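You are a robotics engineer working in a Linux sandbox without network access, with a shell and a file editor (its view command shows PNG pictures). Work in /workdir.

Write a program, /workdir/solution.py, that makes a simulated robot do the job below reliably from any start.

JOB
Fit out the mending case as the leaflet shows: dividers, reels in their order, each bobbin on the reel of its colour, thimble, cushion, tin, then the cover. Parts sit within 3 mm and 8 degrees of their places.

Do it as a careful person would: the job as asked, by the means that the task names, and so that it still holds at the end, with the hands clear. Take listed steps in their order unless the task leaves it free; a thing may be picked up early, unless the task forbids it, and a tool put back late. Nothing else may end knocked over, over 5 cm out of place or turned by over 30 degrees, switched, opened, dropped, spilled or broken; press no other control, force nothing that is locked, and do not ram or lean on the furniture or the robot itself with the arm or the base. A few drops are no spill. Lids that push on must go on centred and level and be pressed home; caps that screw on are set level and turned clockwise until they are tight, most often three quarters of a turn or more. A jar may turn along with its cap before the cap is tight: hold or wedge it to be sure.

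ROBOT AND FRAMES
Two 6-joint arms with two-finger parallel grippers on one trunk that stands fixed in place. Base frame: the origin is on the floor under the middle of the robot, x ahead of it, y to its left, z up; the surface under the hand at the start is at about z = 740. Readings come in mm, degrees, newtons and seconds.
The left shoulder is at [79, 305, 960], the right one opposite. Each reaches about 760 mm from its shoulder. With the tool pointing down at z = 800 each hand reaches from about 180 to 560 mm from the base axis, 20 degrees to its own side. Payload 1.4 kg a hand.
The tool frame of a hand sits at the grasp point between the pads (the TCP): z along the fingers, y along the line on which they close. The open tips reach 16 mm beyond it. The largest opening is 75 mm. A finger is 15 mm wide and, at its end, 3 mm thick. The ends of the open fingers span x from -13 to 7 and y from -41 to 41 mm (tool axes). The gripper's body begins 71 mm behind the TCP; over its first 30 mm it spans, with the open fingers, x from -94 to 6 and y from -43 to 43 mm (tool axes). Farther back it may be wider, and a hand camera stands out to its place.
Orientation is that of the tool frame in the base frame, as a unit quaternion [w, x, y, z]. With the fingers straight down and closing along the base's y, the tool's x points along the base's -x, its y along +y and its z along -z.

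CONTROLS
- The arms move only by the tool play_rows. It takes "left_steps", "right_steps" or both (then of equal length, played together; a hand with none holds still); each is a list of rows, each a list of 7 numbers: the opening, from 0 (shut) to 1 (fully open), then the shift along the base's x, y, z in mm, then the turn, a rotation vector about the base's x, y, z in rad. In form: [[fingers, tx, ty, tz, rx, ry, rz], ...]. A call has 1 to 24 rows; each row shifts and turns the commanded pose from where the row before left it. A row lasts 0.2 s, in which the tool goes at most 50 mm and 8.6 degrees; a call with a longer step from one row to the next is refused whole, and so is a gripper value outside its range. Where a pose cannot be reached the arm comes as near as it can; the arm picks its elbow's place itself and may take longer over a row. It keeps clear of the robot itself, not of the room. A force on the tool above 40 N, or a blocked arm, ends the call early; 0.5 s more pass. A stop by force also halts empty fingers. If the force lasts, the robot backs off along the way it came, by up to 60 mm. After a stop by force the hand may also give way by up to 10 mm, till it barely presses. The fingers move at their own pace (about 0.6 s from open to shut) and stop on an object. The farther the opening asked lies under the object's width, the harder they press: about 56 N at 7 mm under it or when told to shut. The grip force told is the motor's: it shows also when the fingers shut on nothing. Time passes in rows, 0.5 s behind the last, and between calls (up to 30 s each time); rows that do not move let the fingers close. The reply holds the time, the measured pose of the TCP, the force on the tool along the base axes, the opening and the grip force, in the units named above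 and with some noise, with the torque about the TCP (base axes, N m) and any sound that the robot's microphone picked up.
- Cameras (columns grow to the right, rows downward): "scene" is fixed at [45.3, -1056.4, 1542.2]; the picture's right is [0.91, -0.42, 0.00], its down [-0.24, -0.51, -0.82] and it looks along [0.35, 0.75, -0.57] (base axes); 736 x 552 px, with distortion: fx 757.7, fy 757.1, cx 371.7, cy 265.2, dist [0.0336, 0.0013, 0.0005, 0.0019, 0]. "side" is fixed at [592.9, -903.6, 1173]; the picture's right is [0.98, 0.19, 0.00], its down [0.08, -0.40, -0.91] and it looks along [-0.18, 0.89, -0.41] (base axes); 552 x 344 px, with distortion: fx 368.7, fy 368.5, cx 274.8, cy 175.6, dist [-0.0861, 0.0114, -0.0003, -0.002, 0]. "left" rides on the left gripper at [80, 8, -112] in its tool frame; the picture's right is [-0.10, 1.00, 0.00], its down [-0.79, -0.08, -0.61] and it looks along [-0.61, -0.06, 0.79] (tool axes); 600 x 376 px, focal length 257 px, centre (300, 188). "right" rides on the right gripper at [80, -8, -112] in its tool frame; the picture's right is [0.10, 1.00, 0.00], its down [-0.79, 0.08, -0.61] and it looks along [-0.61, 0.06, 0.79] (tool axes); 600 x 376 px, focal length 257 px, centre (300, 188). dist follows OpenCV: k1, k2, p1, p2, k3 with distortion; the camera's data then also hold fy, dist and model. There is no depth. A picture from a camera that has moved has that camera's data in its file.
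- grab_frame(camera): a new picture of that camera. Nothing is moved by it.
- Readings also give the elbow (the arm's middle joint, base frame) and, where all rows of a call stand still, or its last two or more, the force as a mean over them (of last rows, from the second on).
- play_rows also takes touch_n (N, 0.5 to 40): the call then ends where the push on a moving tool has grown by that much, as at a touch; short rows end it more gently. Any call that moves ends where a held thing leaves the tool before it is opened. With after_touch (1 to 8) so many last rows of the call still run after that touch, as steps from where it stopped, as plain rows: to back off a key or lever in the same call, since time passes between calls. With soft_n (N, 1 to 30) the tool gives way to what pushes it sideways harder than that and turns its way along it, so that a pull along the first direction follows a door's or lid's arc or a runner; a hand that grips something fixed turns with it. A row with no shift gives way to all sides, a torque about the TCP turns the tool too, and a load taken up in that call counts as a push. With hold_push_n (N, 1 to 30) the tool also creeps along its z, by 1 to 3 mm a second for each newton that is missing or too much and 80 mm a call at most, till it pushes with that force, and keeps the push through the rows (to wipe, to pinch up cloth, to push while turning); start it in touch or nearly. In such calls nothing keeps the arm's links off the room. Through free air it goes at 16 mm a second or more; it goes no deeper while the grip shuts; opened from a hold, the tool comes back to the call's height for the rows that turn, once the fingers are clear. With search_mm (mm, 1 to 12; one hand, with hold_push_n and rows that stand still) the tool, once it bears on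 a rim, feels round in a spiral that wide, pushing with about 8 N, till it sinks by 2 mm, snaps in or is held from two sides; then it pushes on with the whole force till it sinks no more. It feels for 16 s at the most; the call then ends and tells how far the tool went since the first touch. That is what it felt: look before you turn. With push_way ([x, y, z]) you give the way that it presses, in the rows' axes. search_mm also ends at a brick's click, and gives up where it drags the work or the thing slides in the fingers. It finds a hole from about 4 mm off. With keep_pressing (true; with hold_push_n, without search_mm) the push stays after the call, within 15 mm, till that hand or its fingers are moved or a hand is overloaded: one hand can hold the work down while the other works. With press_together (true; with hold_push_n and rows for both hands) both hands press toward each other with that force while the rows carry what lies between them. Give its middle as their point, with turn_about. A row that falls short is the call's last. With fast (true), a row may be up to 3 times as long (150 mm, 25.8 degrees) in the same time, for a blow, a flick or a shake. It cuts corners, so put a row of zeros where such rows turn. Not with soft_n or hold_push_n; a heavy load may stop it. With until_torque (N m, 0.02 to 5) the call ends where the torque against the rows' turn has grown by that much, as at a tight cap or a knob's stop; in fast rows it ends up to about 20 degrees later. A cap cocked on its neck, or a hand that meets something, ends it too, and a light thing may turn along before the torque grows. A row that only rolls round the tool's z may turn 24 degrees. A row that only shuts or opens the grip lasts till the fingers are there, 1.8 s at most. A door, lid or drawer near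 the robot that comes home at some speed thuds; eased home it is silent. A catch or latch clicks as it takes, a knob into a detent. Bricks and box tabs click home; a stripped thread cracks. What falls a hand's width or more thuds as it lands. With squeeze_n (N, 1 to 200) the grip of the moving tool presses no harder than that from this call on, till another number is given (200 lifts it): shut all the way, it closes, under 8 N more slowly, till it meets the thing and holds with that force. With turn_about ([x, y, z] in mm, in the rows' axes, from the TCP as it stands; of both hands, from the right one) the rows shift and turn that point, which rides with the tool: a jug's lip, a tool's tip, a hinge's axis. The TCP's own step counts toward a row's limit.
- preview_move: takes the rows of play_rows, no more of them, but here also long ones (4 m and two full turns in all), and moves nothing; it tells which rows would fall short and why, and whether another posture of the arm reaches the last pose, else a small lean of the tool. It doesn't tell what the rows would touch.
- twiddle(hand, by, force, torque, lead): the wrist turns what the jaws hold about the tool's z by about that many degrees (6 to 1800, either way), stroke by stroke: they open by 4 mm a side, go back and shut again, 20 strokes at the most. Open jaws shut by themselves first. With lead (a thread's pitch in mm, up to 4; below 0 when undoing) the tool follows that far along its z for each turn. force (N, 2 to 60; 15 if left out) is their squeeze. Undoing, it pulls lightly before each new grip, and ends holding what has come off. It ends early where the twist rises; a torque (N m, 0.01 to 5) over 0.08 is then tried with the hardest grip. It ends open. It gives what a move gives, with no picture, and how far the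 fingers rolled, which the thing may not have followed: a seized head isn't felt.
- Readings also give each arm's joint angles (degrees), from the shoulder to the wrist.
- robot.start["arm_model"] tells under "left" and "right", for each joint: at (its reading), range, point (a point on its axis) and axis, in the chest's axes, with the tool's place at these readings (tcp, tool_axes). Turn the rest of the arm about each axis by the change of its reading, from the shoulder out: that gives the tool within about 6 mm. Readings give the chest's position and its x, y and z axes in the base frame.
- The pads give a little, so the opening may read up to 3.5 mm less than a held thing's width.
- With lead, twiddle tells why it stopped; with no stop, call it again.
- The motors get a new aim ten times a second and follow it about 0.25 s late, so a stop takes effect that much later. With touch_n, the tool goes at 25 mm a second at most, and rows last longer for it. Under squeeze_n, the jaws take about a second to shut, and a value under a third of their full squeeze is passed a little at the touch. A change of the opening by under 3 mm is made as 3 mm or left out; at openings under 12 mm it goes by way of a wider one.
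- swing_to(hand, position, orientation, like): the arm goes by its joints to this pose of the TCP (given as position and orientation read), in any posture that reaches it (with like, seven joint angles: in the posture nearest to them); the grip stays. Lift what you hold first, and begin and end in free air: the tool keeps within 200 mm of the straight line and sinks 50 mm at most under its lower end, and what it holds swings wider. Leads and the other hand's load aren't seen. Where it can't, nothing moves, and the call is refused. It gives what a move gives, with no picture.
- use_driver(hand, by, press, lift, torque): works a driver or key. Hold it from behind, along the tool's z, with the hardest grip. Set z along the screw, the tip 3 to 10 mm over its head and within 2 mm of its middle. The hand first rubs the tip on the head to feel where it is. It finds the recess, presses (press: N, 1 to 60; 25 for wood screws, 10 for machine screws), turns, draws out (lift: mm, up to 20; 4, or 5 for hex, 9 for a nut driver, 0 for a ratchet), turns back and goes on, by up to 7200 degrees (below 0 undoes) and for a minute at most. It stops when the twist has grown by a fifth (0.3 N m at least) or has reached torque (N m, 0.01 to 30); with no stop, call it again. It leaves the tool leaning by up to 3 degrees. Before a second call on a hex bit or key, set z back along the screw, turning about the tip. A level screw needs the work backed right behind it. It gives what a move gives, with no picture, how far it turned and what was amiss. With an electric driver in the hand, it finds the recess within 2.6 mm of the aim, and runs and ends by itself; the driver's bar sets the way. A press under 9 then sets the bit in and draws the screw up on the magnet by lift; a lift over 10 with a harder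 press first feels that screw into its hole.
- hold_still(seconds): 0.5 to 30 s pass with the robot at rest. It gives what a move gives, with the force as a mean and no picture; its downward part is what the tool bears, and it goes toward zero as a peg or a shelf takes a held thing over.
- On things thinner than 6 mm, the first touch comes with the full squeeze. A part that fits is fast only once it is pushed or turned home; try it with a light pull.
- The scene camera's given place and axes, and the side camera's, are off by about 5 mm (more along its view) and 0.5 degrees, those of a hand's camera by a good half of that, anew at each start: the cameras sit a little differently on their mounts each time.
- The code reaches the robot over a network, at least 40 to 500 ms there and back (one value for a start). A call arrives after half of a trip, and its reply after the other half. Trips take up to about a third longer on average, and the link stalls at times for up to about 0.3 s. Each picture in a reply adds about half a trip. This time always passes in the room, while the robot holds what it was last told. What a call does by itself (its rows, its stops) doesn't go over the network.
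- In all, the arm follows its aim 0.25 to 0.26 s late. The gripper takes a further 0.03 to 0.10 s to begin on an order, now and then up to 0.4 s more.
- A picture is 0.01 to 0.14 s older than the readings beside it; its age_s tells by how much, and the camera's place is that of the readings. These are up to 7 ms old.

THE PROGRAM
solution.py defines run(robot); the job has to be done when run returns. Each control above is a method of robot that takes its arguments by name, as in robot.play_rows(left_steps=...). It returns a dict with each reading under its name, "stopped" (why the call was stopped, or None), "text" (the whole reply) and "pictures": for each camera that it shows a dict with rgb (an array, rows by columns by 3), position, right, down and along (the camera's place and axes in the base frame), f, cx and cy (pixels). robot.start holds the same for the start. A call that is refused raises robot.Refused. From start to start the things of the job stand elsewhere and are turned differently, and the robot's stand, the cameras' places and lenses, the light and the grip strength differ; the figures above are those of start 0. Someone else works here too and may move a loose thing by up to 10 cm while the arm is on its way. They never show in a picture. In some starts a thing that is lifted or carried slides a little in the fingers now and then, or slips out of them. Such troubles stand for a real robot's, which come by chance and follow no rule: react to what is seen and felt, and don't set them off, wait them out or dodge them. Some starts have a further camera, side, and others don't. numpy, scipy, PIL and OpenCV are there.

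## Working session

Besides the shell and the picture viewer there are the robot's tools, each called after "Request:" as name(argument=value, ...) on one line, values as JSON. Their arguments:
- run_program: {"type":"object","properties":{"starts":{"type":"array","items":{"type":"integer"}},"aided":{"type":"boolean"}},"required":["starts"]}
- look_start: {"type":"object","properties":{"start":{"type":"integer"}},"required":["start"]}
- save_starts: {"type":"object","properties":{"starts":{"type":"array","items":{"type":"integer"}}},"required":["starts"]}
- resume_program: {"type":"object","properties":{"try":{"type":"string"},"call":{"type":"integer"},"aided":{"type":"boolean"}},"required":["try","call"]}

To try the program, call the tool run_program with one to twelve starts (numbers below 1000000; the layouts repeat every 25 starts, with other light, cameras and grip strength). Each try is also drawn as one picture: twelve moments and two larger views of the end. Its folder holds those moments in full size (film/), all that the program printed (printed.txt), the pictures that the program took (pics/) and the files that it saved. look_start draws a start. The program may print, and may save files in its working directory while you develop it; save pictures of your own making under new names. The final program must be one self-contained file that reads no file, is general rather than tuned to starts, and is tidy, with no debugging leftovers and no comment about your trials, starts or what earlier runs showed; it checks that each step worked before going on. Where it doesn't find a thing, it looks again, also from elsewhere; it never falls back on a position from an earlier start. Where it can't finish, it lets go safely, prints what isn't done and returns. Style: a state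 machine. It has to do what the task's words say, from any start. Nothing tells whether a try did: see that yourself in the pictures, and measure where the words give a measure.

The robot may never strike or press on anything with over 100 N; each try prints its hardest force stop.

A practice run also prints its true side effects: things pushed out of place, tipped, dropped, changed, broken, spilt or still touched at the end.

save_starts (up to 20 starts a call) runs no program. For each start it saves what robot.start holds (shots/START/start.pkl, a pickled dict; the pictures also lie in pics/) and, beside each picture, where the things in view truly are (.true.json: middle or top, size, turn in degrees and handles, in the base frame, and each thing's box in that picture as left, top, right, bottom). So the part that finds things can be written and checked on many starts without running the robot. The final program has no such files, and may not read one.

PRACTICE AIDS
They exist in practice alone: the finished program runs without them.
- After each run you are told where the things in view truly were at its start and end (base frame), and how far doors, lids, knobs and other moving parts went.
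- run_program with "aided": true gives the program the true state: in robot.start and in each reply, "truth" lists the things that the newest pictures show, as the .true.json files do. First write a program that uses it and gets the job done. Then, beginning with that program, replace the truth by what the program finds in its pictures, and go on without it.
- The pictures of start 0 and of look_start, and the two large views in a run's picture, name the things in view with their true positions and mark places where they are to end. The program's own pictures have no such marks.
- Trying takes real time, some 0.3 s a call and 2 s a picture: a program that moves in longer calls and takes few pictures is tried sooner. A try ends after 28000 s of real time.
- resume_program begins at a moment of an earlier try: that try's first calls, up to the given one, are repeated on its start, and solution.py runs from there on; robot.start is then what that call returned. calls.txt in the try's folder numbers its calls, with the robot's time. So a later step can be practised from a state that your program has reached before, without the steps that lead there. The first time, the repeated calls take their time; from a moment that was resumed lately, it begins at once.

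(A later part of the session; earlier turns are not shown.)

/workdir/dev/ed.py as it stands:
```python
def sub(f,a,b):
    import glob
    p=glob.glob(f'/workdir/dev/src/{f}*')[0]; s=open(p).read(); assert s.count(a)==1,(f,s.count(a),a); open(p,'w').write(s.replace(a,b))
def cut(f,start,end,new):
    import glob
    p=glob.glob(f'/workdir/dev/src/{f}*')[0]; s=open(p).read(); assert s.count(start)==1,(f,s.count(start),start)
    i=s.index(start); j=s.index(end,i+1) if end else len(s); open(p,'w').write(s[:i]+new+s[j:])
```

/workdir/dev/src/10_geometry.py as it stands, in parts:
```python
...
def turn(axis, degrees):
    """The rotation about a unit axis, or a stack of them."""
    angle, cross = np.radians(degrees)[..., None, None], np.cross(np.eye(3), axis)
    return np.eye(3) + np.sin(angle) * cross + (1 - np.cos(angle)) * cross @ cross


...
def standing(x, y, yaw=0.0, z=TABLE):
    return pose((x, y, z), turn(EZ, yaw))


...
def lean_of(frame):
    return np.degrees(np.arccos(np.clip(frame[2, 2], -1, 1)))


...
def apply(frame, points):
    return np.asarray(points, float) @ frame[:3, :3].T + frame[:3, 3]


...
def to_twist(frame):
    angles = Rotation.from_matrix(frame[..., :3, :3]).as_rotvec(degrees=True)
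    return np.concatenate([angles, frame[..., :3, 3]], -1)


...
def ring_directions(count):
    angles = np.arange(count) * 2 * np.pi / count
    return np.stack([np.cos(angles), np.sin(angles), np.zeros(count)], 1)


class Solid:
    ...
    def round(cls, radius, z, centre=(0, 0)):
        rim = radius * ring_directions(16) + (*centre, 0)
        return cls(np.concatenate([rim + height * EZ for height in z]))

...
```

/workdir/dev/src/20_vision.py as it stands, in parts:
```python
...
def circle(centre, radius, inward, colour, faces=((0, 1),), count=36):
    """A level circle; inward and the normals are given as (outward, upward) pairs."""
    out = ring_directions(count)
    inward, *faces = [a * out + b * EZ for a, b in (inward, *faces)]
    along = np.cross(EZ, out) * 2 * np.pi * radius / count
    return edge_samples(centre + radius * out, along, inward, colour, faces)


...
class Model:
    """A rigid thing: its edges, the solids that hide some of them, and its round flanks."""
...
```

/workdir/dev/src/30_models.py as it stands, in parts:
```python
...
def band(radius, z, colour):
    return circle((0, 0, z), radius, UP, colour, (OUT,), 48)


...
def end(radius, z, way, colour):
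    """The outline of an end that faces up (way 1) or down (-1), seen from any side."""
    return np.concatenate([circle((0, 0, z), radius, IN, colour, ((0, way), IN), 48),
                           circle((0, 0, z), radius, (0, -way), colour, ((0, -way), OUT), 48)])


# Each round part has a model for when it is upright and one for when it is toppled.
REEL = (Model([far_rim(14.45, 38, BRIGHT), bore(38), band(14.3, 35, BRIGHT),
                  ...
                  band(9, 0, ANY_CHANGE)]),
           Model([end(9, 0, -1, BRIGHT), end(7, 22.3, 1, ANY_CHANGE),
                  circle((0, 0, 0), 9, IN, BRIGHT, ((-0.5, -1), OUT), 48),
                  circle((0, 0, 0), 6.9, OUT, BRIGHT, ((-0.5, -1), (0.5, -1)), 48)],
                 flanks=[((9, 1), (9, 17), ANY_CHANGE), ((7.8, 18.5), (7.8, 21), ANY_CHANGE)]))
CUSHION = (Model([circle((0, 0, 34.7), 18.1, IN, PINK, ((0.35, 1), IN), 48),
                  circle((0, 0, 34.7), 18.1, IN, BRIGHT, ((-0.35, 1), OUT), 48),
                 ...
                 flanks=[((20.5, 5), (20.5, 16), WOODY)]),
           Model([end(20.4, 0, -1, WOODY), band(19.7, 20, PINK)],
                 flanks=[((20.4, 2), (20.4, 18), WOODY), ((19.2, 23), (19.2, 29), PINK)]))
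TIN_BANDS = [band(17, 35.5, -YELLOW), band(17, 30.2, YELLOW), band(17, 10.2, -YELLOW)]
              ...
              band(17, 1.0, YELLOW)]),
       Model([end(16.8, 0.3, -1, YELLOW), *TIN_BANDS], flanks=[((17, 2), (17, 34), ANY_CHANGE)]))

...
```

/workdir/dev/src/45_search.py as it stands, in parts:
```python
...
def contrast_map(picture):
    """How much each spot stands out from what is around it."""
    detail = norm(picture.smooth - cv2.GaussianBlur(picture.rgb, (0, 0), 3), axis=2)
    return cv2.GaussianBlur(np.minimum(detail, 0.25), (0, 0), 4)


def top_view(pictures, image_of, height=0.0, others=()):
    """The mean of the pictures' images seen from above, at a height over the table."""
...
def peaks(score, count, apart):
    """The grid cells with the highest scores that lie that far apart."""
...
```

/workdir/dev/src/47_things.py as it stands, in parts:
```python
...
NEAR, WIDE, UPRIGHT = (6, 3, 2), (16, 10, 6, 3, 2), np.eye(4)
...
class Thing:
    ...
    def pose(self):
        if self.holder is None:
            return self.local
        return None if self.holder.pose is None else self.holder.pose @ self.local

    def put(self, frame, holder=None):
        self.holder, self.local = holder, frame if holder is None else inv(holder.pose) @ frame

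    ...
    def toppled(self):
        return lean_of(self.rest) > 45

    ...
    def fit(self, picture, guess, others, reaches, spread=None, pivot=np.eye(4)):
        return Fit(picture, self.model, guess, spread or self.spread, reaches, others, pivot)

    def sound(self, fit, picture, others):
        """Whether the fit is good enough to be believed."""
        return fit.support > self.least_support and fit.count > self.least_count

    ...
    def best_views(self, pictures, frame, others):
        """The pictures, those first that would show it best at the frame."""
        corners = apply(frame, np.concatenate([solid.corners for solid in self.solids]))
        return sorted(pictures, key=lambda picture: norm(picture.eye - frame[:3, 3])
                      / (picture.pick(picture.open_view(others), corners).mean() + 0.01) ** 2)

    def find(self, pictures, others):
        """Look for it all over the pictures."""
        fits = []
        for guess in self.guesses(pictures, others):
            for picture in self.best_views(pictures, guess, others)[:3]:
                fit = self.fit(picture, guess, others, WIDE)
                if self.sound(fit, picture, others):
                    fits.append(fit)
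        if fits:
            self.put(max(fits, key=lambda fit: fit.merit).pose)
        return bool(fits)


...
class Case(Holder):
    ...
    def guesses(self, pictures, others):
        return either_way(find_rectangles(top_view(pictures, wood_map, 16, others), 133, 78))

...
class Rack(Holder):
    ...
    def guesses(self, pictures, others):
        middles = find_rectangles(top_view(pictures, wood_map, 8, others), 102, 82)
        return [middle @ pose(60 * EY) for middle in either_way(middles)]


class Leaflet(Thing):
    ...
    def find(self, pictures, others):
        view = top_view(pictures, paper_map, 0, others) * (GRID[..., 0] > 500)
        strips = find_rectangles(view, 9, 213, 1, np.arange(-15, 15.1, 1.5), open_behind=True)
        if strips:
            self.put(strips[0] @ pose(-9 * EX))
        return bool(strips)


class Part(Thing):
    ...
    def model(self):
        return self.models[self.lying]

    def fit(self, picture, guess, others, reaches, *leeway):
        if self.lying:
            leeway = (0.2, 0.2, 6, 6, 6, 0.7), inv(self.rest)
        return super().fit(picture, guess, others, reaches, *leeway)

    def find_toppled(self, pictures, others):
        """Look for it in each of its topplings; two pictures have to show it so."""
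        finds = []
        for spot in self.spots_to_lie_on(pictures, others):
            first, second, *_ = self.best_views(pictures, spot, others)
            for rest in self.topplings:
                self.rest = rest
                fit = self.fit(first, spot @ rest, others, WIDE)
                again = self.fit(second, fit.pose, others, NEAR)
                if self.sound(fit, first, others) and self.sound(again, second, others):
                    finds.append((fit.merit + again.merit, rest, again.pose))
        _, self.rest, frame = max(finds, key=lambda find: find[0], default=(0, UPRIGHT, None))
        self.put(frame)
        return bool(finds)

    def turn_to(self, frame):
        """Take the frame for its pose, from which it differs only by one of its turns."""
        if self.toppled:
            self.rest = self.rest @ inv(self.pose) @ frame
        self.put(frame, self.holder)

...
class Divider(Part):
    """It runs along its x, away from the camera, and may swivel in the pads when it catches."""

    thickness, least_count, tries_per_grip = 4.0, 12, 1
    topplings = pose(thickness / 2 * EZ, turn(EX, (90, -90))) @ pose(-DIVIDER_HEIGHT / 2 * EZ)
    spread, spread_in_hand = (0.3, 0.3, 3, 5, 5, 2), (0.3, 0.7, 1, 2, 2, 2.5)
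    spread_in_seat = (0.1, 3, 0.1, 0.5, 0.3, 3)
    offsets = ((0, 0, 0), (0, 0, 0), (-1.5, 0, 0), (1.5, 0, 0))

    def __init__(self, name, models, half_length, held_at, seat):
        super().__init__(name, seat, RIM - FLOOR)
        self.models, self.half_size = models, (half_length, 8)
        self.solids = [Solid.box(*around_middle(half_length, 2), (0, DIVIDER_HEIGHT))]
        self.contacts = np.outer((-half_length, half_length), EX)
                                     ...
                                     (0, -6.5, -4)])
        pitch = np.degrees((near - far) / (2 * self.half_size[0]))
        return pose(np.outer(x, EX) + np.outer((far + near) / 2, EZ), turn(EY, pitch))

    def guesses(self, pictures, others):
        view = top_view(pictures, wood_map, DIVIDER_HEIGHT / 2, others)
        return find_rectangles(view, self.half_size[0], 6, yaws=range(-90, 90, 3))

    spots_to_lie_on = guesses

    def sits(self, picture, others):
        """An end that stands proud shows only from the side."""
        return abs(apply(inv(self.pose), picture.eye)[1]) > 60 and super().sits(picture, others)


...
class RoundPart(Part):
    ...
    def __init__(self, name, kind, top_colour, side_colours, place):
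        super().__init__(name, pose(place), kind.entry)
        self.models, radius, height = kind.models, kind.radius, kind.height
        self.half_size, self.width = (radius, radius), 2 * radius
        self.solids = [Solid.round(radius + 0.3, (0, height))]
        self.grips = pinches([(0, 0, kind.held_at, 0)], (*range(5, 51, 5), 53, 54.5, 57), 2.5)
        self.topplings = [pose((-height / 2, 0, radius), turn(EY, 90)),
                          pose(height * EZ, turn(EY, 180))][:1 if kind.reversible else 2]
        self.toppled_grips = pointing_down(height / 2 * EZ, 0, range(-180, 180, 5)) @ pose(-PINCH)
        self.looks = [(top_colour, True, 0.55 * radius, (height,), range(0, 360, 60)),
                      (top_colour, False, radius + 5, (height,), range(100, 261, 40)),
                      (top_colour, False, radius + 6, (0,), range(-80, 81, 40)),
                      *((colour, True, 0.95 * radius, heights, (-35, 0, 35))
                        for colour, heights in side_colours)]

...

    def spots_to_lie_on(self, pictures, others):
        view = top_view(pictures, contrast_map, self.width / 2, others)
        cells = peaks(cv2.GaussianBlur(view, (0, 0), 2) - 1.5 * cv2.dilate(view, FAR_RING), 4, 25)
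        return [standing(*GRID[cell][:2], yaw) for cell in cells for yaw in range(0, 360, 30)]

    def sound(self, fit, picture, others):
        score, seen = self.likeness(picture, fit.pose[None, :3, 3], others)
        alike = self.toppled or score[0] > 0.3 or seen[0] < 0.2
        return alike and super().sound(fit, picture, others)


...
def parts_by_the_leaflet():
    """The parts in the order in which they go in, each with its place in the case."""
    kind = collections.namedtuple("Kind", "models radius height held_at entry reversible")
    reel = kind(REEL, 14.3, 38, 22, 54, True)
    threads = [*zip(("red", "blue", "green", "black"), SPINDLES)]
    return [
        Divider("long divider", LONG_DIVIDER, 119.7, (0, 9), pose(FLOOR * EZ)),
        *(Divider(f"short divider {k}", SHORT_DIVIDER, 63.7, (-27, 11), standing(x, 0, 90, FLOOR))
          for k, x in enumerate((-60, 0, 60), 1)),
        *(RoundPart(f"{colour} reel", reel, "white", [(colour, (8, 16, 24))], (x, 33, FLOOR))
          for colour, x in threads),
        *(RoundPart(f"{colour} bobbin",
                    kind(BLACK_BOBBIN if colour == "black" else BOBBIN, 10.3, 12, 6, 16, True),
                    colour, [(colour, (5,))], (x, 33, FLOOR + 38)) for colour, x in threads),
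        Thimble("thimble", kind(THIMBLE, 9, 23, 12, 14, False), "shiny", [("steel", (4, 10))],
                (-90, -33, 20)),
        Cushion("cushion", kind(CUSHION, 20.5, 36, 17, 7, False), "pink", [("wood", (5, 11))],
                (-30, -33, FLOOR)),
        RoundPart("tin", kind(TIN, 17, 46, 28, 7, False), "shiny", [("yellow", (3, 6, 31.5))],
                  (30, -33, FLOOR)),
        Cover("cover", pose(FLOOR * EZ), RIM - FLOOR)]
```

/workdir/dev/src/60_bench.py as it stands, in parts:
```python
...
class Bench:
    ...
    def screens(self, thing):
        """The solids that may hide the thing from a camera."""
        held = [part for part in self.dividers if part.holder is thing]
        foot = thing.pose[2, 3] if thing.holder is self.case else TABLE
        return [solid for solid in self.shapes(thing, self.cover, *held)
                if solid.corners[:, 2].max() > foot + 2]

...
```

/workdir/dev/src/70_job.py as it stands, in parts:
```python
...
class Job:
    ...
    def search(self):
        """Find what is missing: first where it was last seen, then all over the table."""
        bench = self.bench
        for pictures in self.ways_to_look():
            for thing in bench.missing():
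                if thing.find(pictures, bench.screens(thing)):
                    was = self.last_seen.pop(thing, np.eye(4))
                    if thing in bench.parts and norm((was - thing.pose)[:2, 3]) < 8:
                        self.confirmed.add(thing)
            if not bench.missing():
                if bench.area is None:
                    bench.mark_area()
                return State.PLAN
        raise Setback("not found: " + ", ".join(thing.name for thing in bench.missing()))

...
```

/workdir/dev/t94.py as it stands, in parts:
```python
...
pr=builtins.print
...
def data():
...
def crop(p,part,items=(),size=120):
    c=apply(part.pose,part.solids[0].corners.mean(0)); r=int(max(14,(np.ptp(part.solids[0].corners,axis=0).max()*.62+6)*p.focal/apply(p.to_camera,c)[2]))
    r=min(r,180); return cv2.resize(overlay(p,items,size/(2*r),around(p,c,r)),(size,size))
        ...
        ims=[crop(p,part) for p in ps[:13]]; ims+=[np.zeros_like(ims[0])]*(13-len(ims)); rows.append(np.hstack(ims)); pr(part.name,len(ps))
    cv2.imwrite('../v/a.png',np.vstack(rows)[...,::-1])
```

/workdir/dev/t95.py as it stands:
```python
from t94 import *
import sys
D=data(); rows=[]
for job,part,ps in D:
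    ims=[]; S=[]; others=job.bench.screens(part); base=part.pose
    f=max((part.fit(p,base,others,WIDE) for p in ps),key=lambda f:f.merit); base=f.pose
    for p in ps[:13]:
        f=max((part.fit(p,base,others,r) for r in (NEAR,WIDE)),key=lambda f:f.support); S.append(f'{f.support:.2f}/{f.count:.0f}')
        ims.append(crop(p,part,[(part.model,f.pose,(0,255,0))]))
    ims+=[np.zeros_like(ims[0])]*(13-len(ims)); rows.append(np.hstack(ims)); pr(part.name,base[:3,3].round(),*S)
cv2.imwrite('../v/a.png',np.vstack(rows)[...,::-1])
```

View /workdir/v/a.png

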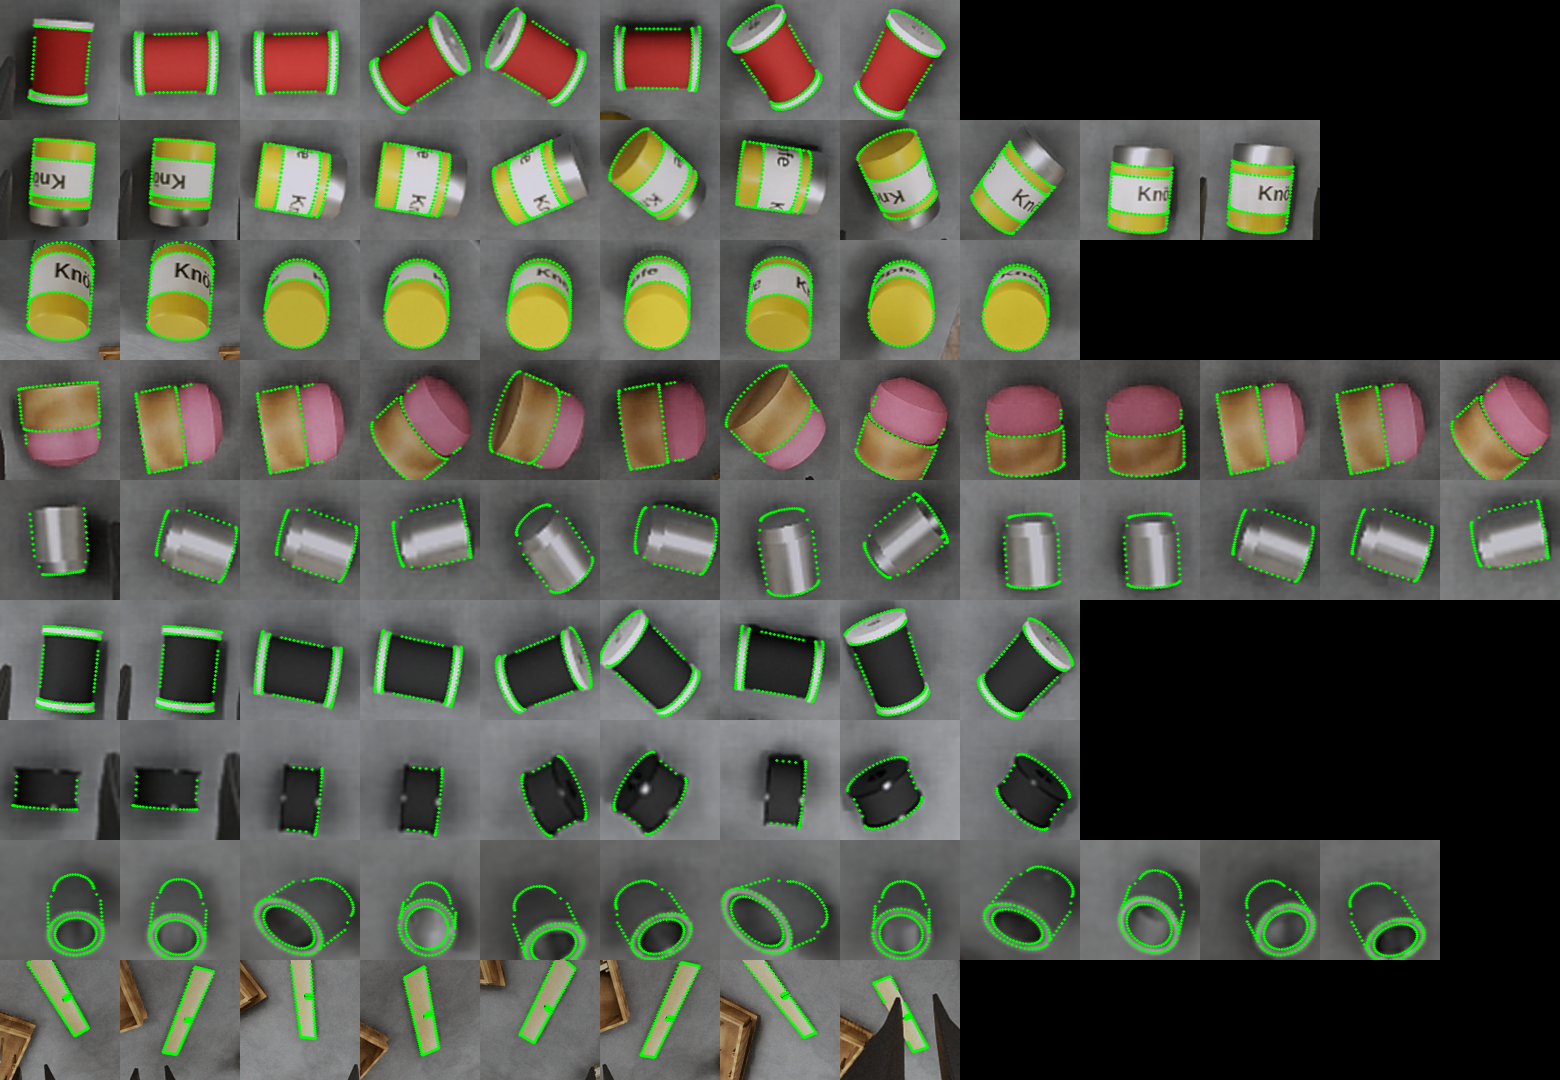

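```bash
cd /workdir/dev; python - <<'E'
from ed import *
sub('30','''colour, ((0, -way), OUT), 48)])''','''colour, ((0.08, -way), OUT), 48)])''')
E
cat > t96.py <<'E'
from t94 import *
job,part,ps=data()[4]; others=job.bench.screens(part)
f=max((part.fit(p,part.pose,others,WIDE) for p in ps),key=lambda f:f.merit); part.put(f.pose)
ims=[]
for k in (0,1,3,4,5,6,7,8,9):
    p=ps[k]; f=max((part.fit(p,part.pose,others,r) for r in (NEAR,WIDE)),key=lambda f:f.support)
    ims+=[crop(p,part,(),260),crop(p,part,[(part.model,f.pose,(0,255,0))],260)]; pr(k,round(f.support,2),norm(p.eye-f.pose[:3,3]).round(),to_twist(inv(part.pose)@f.pose).round(1))
cv2.imwrite('../v/a.png',np.vstack([np.hstack(ims[i:i+6]) for i in (0,6,12)])[...,::-1])
E
python t96.py
```

```text
0 0.51 215.0 [-0.8  0.  -0.   0.   1.5  1.9]
1 0.57 252.0 [-0.5 -0.  -0.   0.   0.9 -0.9]
3 0.53 271.0 [ 1.2  0.  -0.  -0.   1.3 -0.4]
4 0.55 274.0 [ 0.7 -0.  -0.   0.   1.1 -0.6]
5 0.7 214.0 [-0.2 -0.   0.   0.1 -0.3 -0.3]
6 0.42 192.0 [-0.9 -0.  -0.   0.   0.2 -0.8]
7 0.45 191.0 [ 1.3 -0.  -0.  -0.   2.4  1.4]
8 0.73 222.0 [ 1.   0.   0.   0.  -0.9 -0.3]
9 0.73 222.0 [ 0.6 -0.   0.   0.  -1.  -0.3]
```

View /workdir/v/a.png

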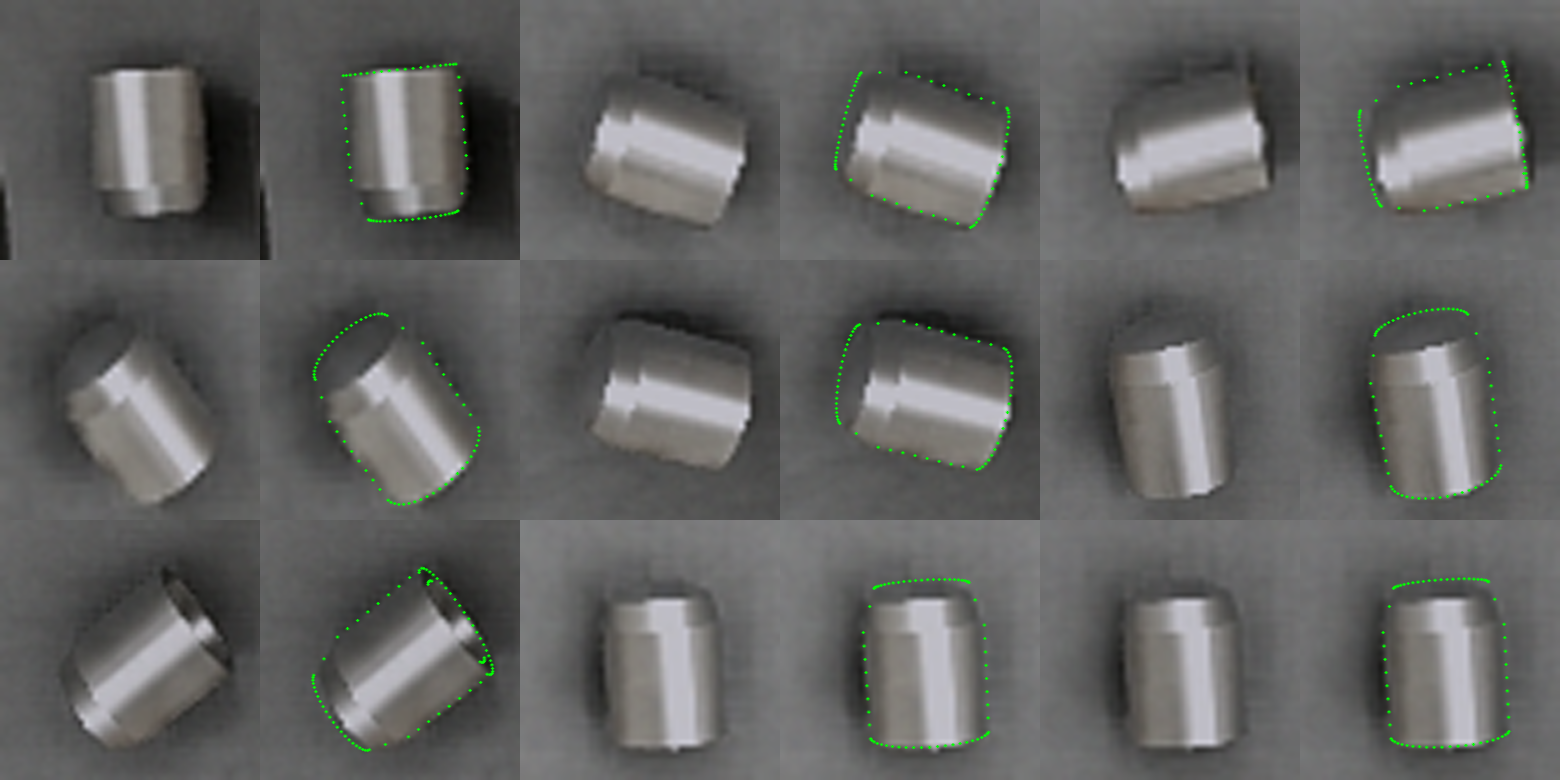

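```bash
cd /workdir/dev; python - <<'E'
from ed import *
sub('30','''           Model([end(9, 0, -1, BRIGHT), end(7, 22.3, 1, ANY_CHANGE),
                  circle((0, 0, 0), 9, IN, BRIGHT, ((-0.5, -1), OUT), 48),
                  circle((0, 0, 0), 6.9, OUT, BRIGHT, ((-0.5, -1), (0.5, -1)), 48)],
                 flanks=[((9, 1), (9, 17), ANY_CHANGE), ((7.8, 18.5), (7.8, 21), ANY_CHANGE)]))
''','''           Model([band(9, 0, BRIGHT), band(7.85, 20.9, -BRIGHT), band(8.8, 16.3, ANY_CHANGE)[::2]],
                 flanks=[((8.8, 1), (8.8, 16), ANY_CHANGE)]),
           Model([circle((0, 0, 0), 9, IN, BRIGHT, (DOWN,)),
                  circle((0, 0, 0), 6.9, OUT, BRIGHT, (DOWN,))]))
''')
sub('30','''# Each round part has a model for when it is upright and one for when it is toppled.''','''# Each round part has models for when it is upright, on its side and, if that differs, on its head.''')
sub('30','''           Model([end(20.4, 0, -1, WOODY), band(19.7, 20, PINK)],
                 flanks=[((20.4, 2), (20.4, 18), WOODY), ((19.2, 23), (19.2, 29), PINK)]))''','''           *2 * [Model([end(20.4, 0, -1, WOODY), band(19.7, 20, PINK)],
                       flanks=[((20.4, 2), (20.4, 18), WOODY), ((19, 23), (19, 29), PINK)])])''')
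sub('30','''       Model([end(16.8, 0.3, -1, YELLOW), *TIN_BANDS], flanks=[((17, 2), (17, 34), ANY_CHANGE)]))''','''       *2 * [Model([end(16.8, 0.3, -1, YELLOW), *TIN_BANDS],
                   flanks=[((17, 2), (17, 34), ANY_CHANGE)])])''')
sub('47','''        return self.models[self.lying]''','''        return self.models[round(lean_of(self.rest) / 90) if self.lying else 0]''')
sub('47','''[:1 if kind.reversible else 2]''','''[:len(kind.models) - 1]''')
sub('47',' entry reversible")',' entry")')
s=open('src/47_things.py').read().replace(', True)\n    threads',')\n    threads').replace('16, True)','16)').replace(', False), "','), "'); open('src/47_things.py','w').write(s)
sub('47','''        view = top_view(pictures, contrast_map, self.width / 2, others)
        cells = peaks(cv2.GaussianBlur(view, (0, 0), 2) - 1.5 * cv2.dilate(view, FAR_RING), 4, 25)
''','''        view = top_view(pictures, contrast_map, self.width / 2, others)
        cells = peaks(cv2.GaussianBlur(view, (0, 0), 2) - cv2.GaussianBlur(view, (0, 0), 10), 6, 30)
''')
E
tail -22 src/47_things.py | head -14; python t95.py; cat > t97.py <<'E'
from t94 import *
import itertools,time
for job,part,ps in data():
    others=job.bench.screens(part); f=max((part.fit(p,part.pose,others,WIDE) for p in ps),key=lambda f:f.merit); T=f.pose; mid=part.solids[0].corners.mean(0); res=[]
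    far=[p for p in ps if norm(p.eye-T[:3,3])>245][:6]; t=time.time()
    for pair in list(itertools.combinations(far,2))[:6]:
        part.rest=UPRIGHT; part.put(None)
        if part.find(list(pair),others): res.append(f'UP({norm(part.pose[:2,3]-apply(T,mid)[:2]):.0f})'); continue
        cells=[s[:2,3] for s in part.spots_to_lie_on(list(pair),others)][::12 if isinstance(part,RoundPart) else 1]; rank=int(np.argmin([norm(c-apply(T,mid)[:2]) for c in cells]))
        if part.find_toppled(list(pair),others): res.append(f'{norm(apply(part.pose,mid)-apply(T,mid)):.0f}mm/{np.degrees(np.arccos(np.clip(part.pose[:3,2]@T[:3,2],-1,1))):.0f}d#{rank}')
        else: res.append(f'none#{rank}({norm(cells[rank]-apply(T,mid)[:2]):.0f})')
    pr(part.name,round(lean_of(T)),*res,round((time.time()-t)/len(res),1),'s')
E
python t97.py
```

```text
def parts_by_the_leaflet():
    """The parts in the order in which they go in, each with its place in the case."""
    kind = collections.namedtuple("Kind", "models radius height held_at entry")
    reel = kind(REEL, 14.3, 38, 22, 54)
    threads = [*zip(("red", "blue", "green", "black"), SPINDLES)]
    return [
        Divider("long divider", LONG_DIVIDER, 119.7, (0, 9), pose(FLOOR * EZ)),
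        *(Divider(f"short divider {k}", SHORT_DIVIDER, 63.7, (-27, 11), standing(x, 0, 90, FLOOR))
          for k, x in enumerate((-60, 0, 60), 1)),
        *(RoundPart(f"{colour} reel", reel, "white", [(colour, (8, 16, 24))], (x, 33, FLOOR))
          for colour, x in threads),
        *(RoundPart(f"{colour} bobbin",
                    kind(BLACK_BOBBIN if colour == "black" else BOBBIN, 10.3, 12, 6, 16),
red reel [ 435. -139.  754.] 1.00/75 1.00/74 1.00/74 0.99/74 1.00/69 0.86/72 1.00/93 1.00/96
tin [415. -64. 757.] 0.65/59 0.64/59 0.68/70 0.66/69 0.77/70 0.87/76 0.79/80 0.81/90 0.72/77 0.71/66 0.76/77
tin [373. -43. 786.] 0.75/92 0.73/90 0.79/82 0.80/83 0.86/88 0.85/84 0.86/101 0.81/83 0.82/81
cushion [390.  61. 761.] 0.70/46 0.83/45 0.86/46 0.77/42 0.86/46 0.64/37 0.85/55 0.58/36 0.58/33 0.58/33 0.86/46 0.89/48 0.80/43
thimble [467. 275. 749.] 0.67/24 0.79/27 0.78/27 0.76/24 0.76/25 0.83/34 0.59/26 0.62/26 0.77/27 0.76/27 0.83/28 0.81/28 0.71/22
black reel [ 427. -252.  754.] 0.96/72 0.95/71 1.00/73 1.00/73 0.99/68 0.99/70 0.86/71 0.99/92 0.98/92
black bobbin [ 492. -277.  750.] 0.95/25 0.95/25 0.88/24 0.88/24 1.00/26 0.93/24 0.77/24 0.95/33 0.95/34
thimble [464.  78. 763.] 0.82/27 0.90/32 0.84/37 0.68/29 0.80/23 1.00/33 0.68/37 0.82/29 0.79/27 0.93/43 0.90/32 1.00/29
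short divider 1 [442. 212. 742.] 0.98/93 0.99/99 0.91/75 1.00/107 0.98/99 0.98/98 0.98/79 0.92/62
red reel 90 none#1(16) none#0(18) none#1(18) none#0(18) none#1(18) none#1(18) 3.0 s
tin 90 none#0(14) 5.1 sTraceback (most recent call last):
  File "/workdir/dev/t97.py", line 12, in <module>
    pr(part.name,round(lean_of(T)),*res,round((time.time()-t)/len(res),1),'s')
                                              ~~~~~~~~~~~~~~~^~~~~~~~~
ZeroDivisionError: float division by zero
```

```bash
cd /workdir/dev; python - <<'E'
from ed import *
sub('47','''        cells = peaks(cv2.GaussianBlur(view, (0, 0), 2) - cv2.GaussianBlur(view, (0, 0), 10), 6, 30)
''','''        near, around = (cv2.GaussianBlur(view, (0, 0), k * self.width / CELL) for k in (0.45, 0.9))
        cells = peaks(near - 1.1 * around, 5, 30)
''')
sub('45','np.minimum(detail, 0.25)','np.minimum(detail, 0.12)')
E
sed -i 's/>245\]/>205]/' t97.py; python t97.py
```

```text
red reel 90 2mm/180d#0 2mm/180d#0 none#1(15) none#0(13) none#4(13) none#1(14) 2.1 s
tin 90 2mm/0d#0 1mm/1d#0 1mm/1d#0 2mm/0d#0 0mm/0d#0 1mm/1d#0 3.7 s
tin 180 2mm/0d#0 1mm/0d#0 2mm/0d#0 1mm/0d#0 2mm/0d#0 1mm/0d#0 5.0 s
cushion 90 2mm/0d#0 2mm/0d#0 2mm/0d#0 none#0(10) none#0(19) 2mm/0d#0 3.7 s
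thimble 90 2mm/0d#0 UP(5) 2mm/2d#0 UP(5) 3mm/0d#0 2mm/0d#0 2.0 s
black reel 90 none#2(10) none#1(13) none#1(13) none#1(10) none#1(11) none#1(13) 2.4 s
black bobbin 90 3mm/0d#1 1mm/0d#1 1mm/1d#1 2mm/180d#1 1mm/1d#1 1mm/0d#1 1.9 s
thimble 180 1mm/0d#0 3mm/0d#0 1mm/0d#0 3mm/0d#0 0mm/0d#0 3mm/0d#0 3.5 s
short divider 1 90 2mm/0d#0 3mm/0d#0 2mm/0d#0 3mm/0d#0 2mm/0d#0 3mm/0d#0 1.7 s
```

```bash
cd /workdir/dev; python - <<'E'
from ed import *
sub('47','''        if fits:
            self.put(max(fits, key=lambda fit: fit.merit).pose)
        return bool(fits)
''','''        best = max(fits, key=lambda fit: fit.merit, default=None)
        self.put(best and best.pose)
        return best

    def find_again(self, pictures, others):
        return self.find(pictures, others)
''')
cut('47','    def find_toppled','    def turn_to','''    def find_again(self, pictures, others):
        """It may have toppled since it was lost; two pictures have to show it so."""
        fit = self.find(pictures, others)
        if not self.topplings or fit and fit.support > 0.8:
            return fit
        finds = [(fit.merit, UPRIGHT, fit)] if fit else []
        for rest, guess in self.toppled_guesses(pictures, others):
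            first, second, *_ = self.best_views(pictures, guess, others)
            self.rest = rest
            fit = self.fit(first, guess, others, WIDE)
            if self.sound(fit, first, others):
                again = self.fit(second, fit.pose, others, NEAR)
                if self.sound(again, second, others) and fit.support + again.support > 1.3:
                    finds.append(((fit.merit + again.merit) / 2, rest, fit))
        _, self.rest, best = max(finds, key=lambda find: find[0], default=(0, UPRIGHT, None))
        self.put(best and best.pose)
        return best

''')
sub('47','''    spots_to_lie_on = guesses
''','''    def toppled_guesses(self, pictures, others):
        return [(rest, spot @ rest) for spot in self.guesses(pictures, others)
                for rest in self.topplings]
''')
cut('47','    def spots_to_lie_on','    def sound(self, fit, picture, others):\n        score','''    def toppled_guesses(self, pictures, others):
        view = top_view(pictures, contrast_map, self.width / 2, others)
        near, around = (cv2.GaussianBlur(view, (0, 0), k * self.width / CELL) for k in (0.45, 0.9))
        for cell in peaks(near - 1.1 * around, 4, 30):
            for x, y, _ in GRID[cell] + [(0, 0, 0), *(0.35 * self.width * ring_directions(5))]:
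                for rest, yaws in zip(self.topplings, (range(0, 360, 30), [0])):
                    yield from ((rest, standing(x, y, yaw) @ rest) for yaw in yaws)

''')
sub('47','''    topplings = pose(thickness / 2 * EZ, turn(EX, (90, -90))) @ pose(-DIVIDER_HEIGHT / 2 * EZ)
''','''    topplings = [*pose(thickness / 2 * EZ, turn(EX, (90, -90))) @ pose(-DIVIDER_HEIGHT / 2 * EZ)]
''')
sub('70','''                if thing.find(pictures, bench.screens(thing)):
''','''                find = thing.find_again if thing in self.last_seen else thing.find
                if find(pictures, bench.screens(thing)):
''')
E
cat > t97.py <<'E'
from t94 import *
import itertools,time
for job,part,ps in data():
    others=job.bench.screens(part); f=max((part.fit(p,part.pose,others,WIDE) for p in ps),key=lambda f:f.merit); T=f.pose; mid=part.solids[0].corners.mean(0); res=[]
    far=[p for p in ps if norm(p.eye-T[:3,3])>205][:6]; t=time.time()
    for pair in list(itertools.combinations(far,2))[:9:2]:
        part.rest=UPRIGHT; part.put(None)
        f=part.find_again(list(pair),others)
        res.append(f'{norm(apply(part.pose,mid)-apply(T,mid)):.0f}mm/{np.degrees(np.arccos(np.clip(part.pose[:3,2]@T[:3,2],-1,1))):.0f}d/{f.support:.2f}' if f else 'none')
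    pr(part.name,round(lean_of(T)),*res,round((time.time()-t)/len(res),1),'s',flush=True)
E
timeout 570 python t97.py
```

```text
red reel 90 2mm/0d/1.00 2mm/0d/1.00 2mm/180d/0.99 2mm/180d/1.00 3mm/180d/0.86 7.4 s
tin 90 none none 2mm/1d/0.59 2mm/0d/0.66 2mm/0d/0.66 8.8 s
tin 180 2mm/0d/0.80 2mm/0d/0.79 2mm/0d/0.80 9.4 s
cushion 90 2mm/0d/0.71 2mm/0d/0.69 none 2mm/1d/0.83 0mm/1d/0.59 8.3 s
thimble 90 3mm/1d/0.67 3mm/1d/0.67 0mm/0d/0.83 2mm/0d/0.79 0mm/0d/0.83 7.6 s
black reel 90 4mm/0d/0.96 4mm/0d/0.96 4mm/0d/0.96 4mm/0d/0.95 4mm/180d/0.95 8.3 s
black bobbin 90 3mm/0d/0.95 3mm/0d/0.95 3mm/0d/0.95 3mm/0d/0.95 3mm/0d/0.95 6.8 s
thimble 180 2mm/0d/0.93 1mm/0d/0.68 1mm/0d/0.85 1mm/0d/0.68 3mm/0d/0.94 8.0 s
short divider 1 90 1mm/0d/0.99 0mm/0d/1.00 1mm/0d/0.98 1mm/0d/0.99 1mm/0d/0.99 1.2 s
```

```bash
cd /workdir; ls dev dev/src; wc -l dev/src/*; cat dev/cfg.json; cat solution.py | head -30
```

```text
dev:
Ms4.pkl
Ms4b.pkl
__pycache__
build.py
cal.py
cfg.json
chk.py
cov.sh
cov61.pk
cu89.pk
ds.py
ed.py
ends.py
exp1.py
exp2.py
exp3.py
exp4.py
exp5.py
exp6.py
exp7.py
exp8.py
exp9.py
exps.py
fake.py
fing.py
fit2.py
fitcase.py
harness.py
inhand65.pk
jf.py
jf2.py
kfit.py
kfit2.py
kin.py
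kin6.pkl
lay.py
lay2.py
lg.sh
lib.py
main.py
mv.pkl
old
pics.py
pp.py
pq.py
rec.py
rect.py
s2.pkl
s2.py
src
t1.py
t10.py
t11.py
t12.py
t13.py
t2.py
t20.py
t21.py
t22.py
t23.py
t24.py
t25.py
t26.py
t27.py
t28.py
t3.py
t30.out
t30.py
t31.py
t32.py
t4.py
t40.py
t41.py
t42.py
t43.py
t5.py
t50.py
t51.py
t52.py
t53.py
t54.py
t55.py
t56.py
t57.py
t6.py
t60.py
t61.py
t62.py
t63.py
t64.py
t65.py
t66.py
t67.py
t68.py
t69.py
t7.py
t70.py
t71.py
t72.py
t73.py
t74.py
t75.py
t76.py
t77.py
t78.py
t8.py
t80.py
t81.py
t82.py
t83.py
t84.py
t85.py
t86.py
t87.py
t88.py
t89.py
t9.py
t90.py
t91.py
t92.py
t93.py
t94.py
t95.py
t96.py
t97.py
th69.pk
track0.py
view.py

dev/src:
00_head.py
10_geometry.py
20_vision.py
30_models.py
35_hand.py
40_kinematics.py
45_search.py
47_things.py
50_arm.py
60_bench.py
70_job.py
    13 dev/src/00_head.py
   160 dev/src/10_geometry.py
   243 dev/src/20_vision.py
   129 dev/src/30_models.py
    41 dev/src/35_hand.py
   114 dev/src/40_kinematics.py
    89 dev/src/45_search.py
   464 dev/src/47_things.py
   201 dev/src/50_arm.py
   316 dev/src/60_bench.py
   414 dev/src/70_job.py
  2184 total
{"ck":"/workdir/runs/038_start69/ck/103_PLAN.pk","exp":"topple","parts":[["red reel",1],["tin",2],["cushion",2],["thimble",2],["black reel",1],["black bobbin",1]]}
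import sys
sys.path.insert(0,'/workdir/dev')
from main import run
```

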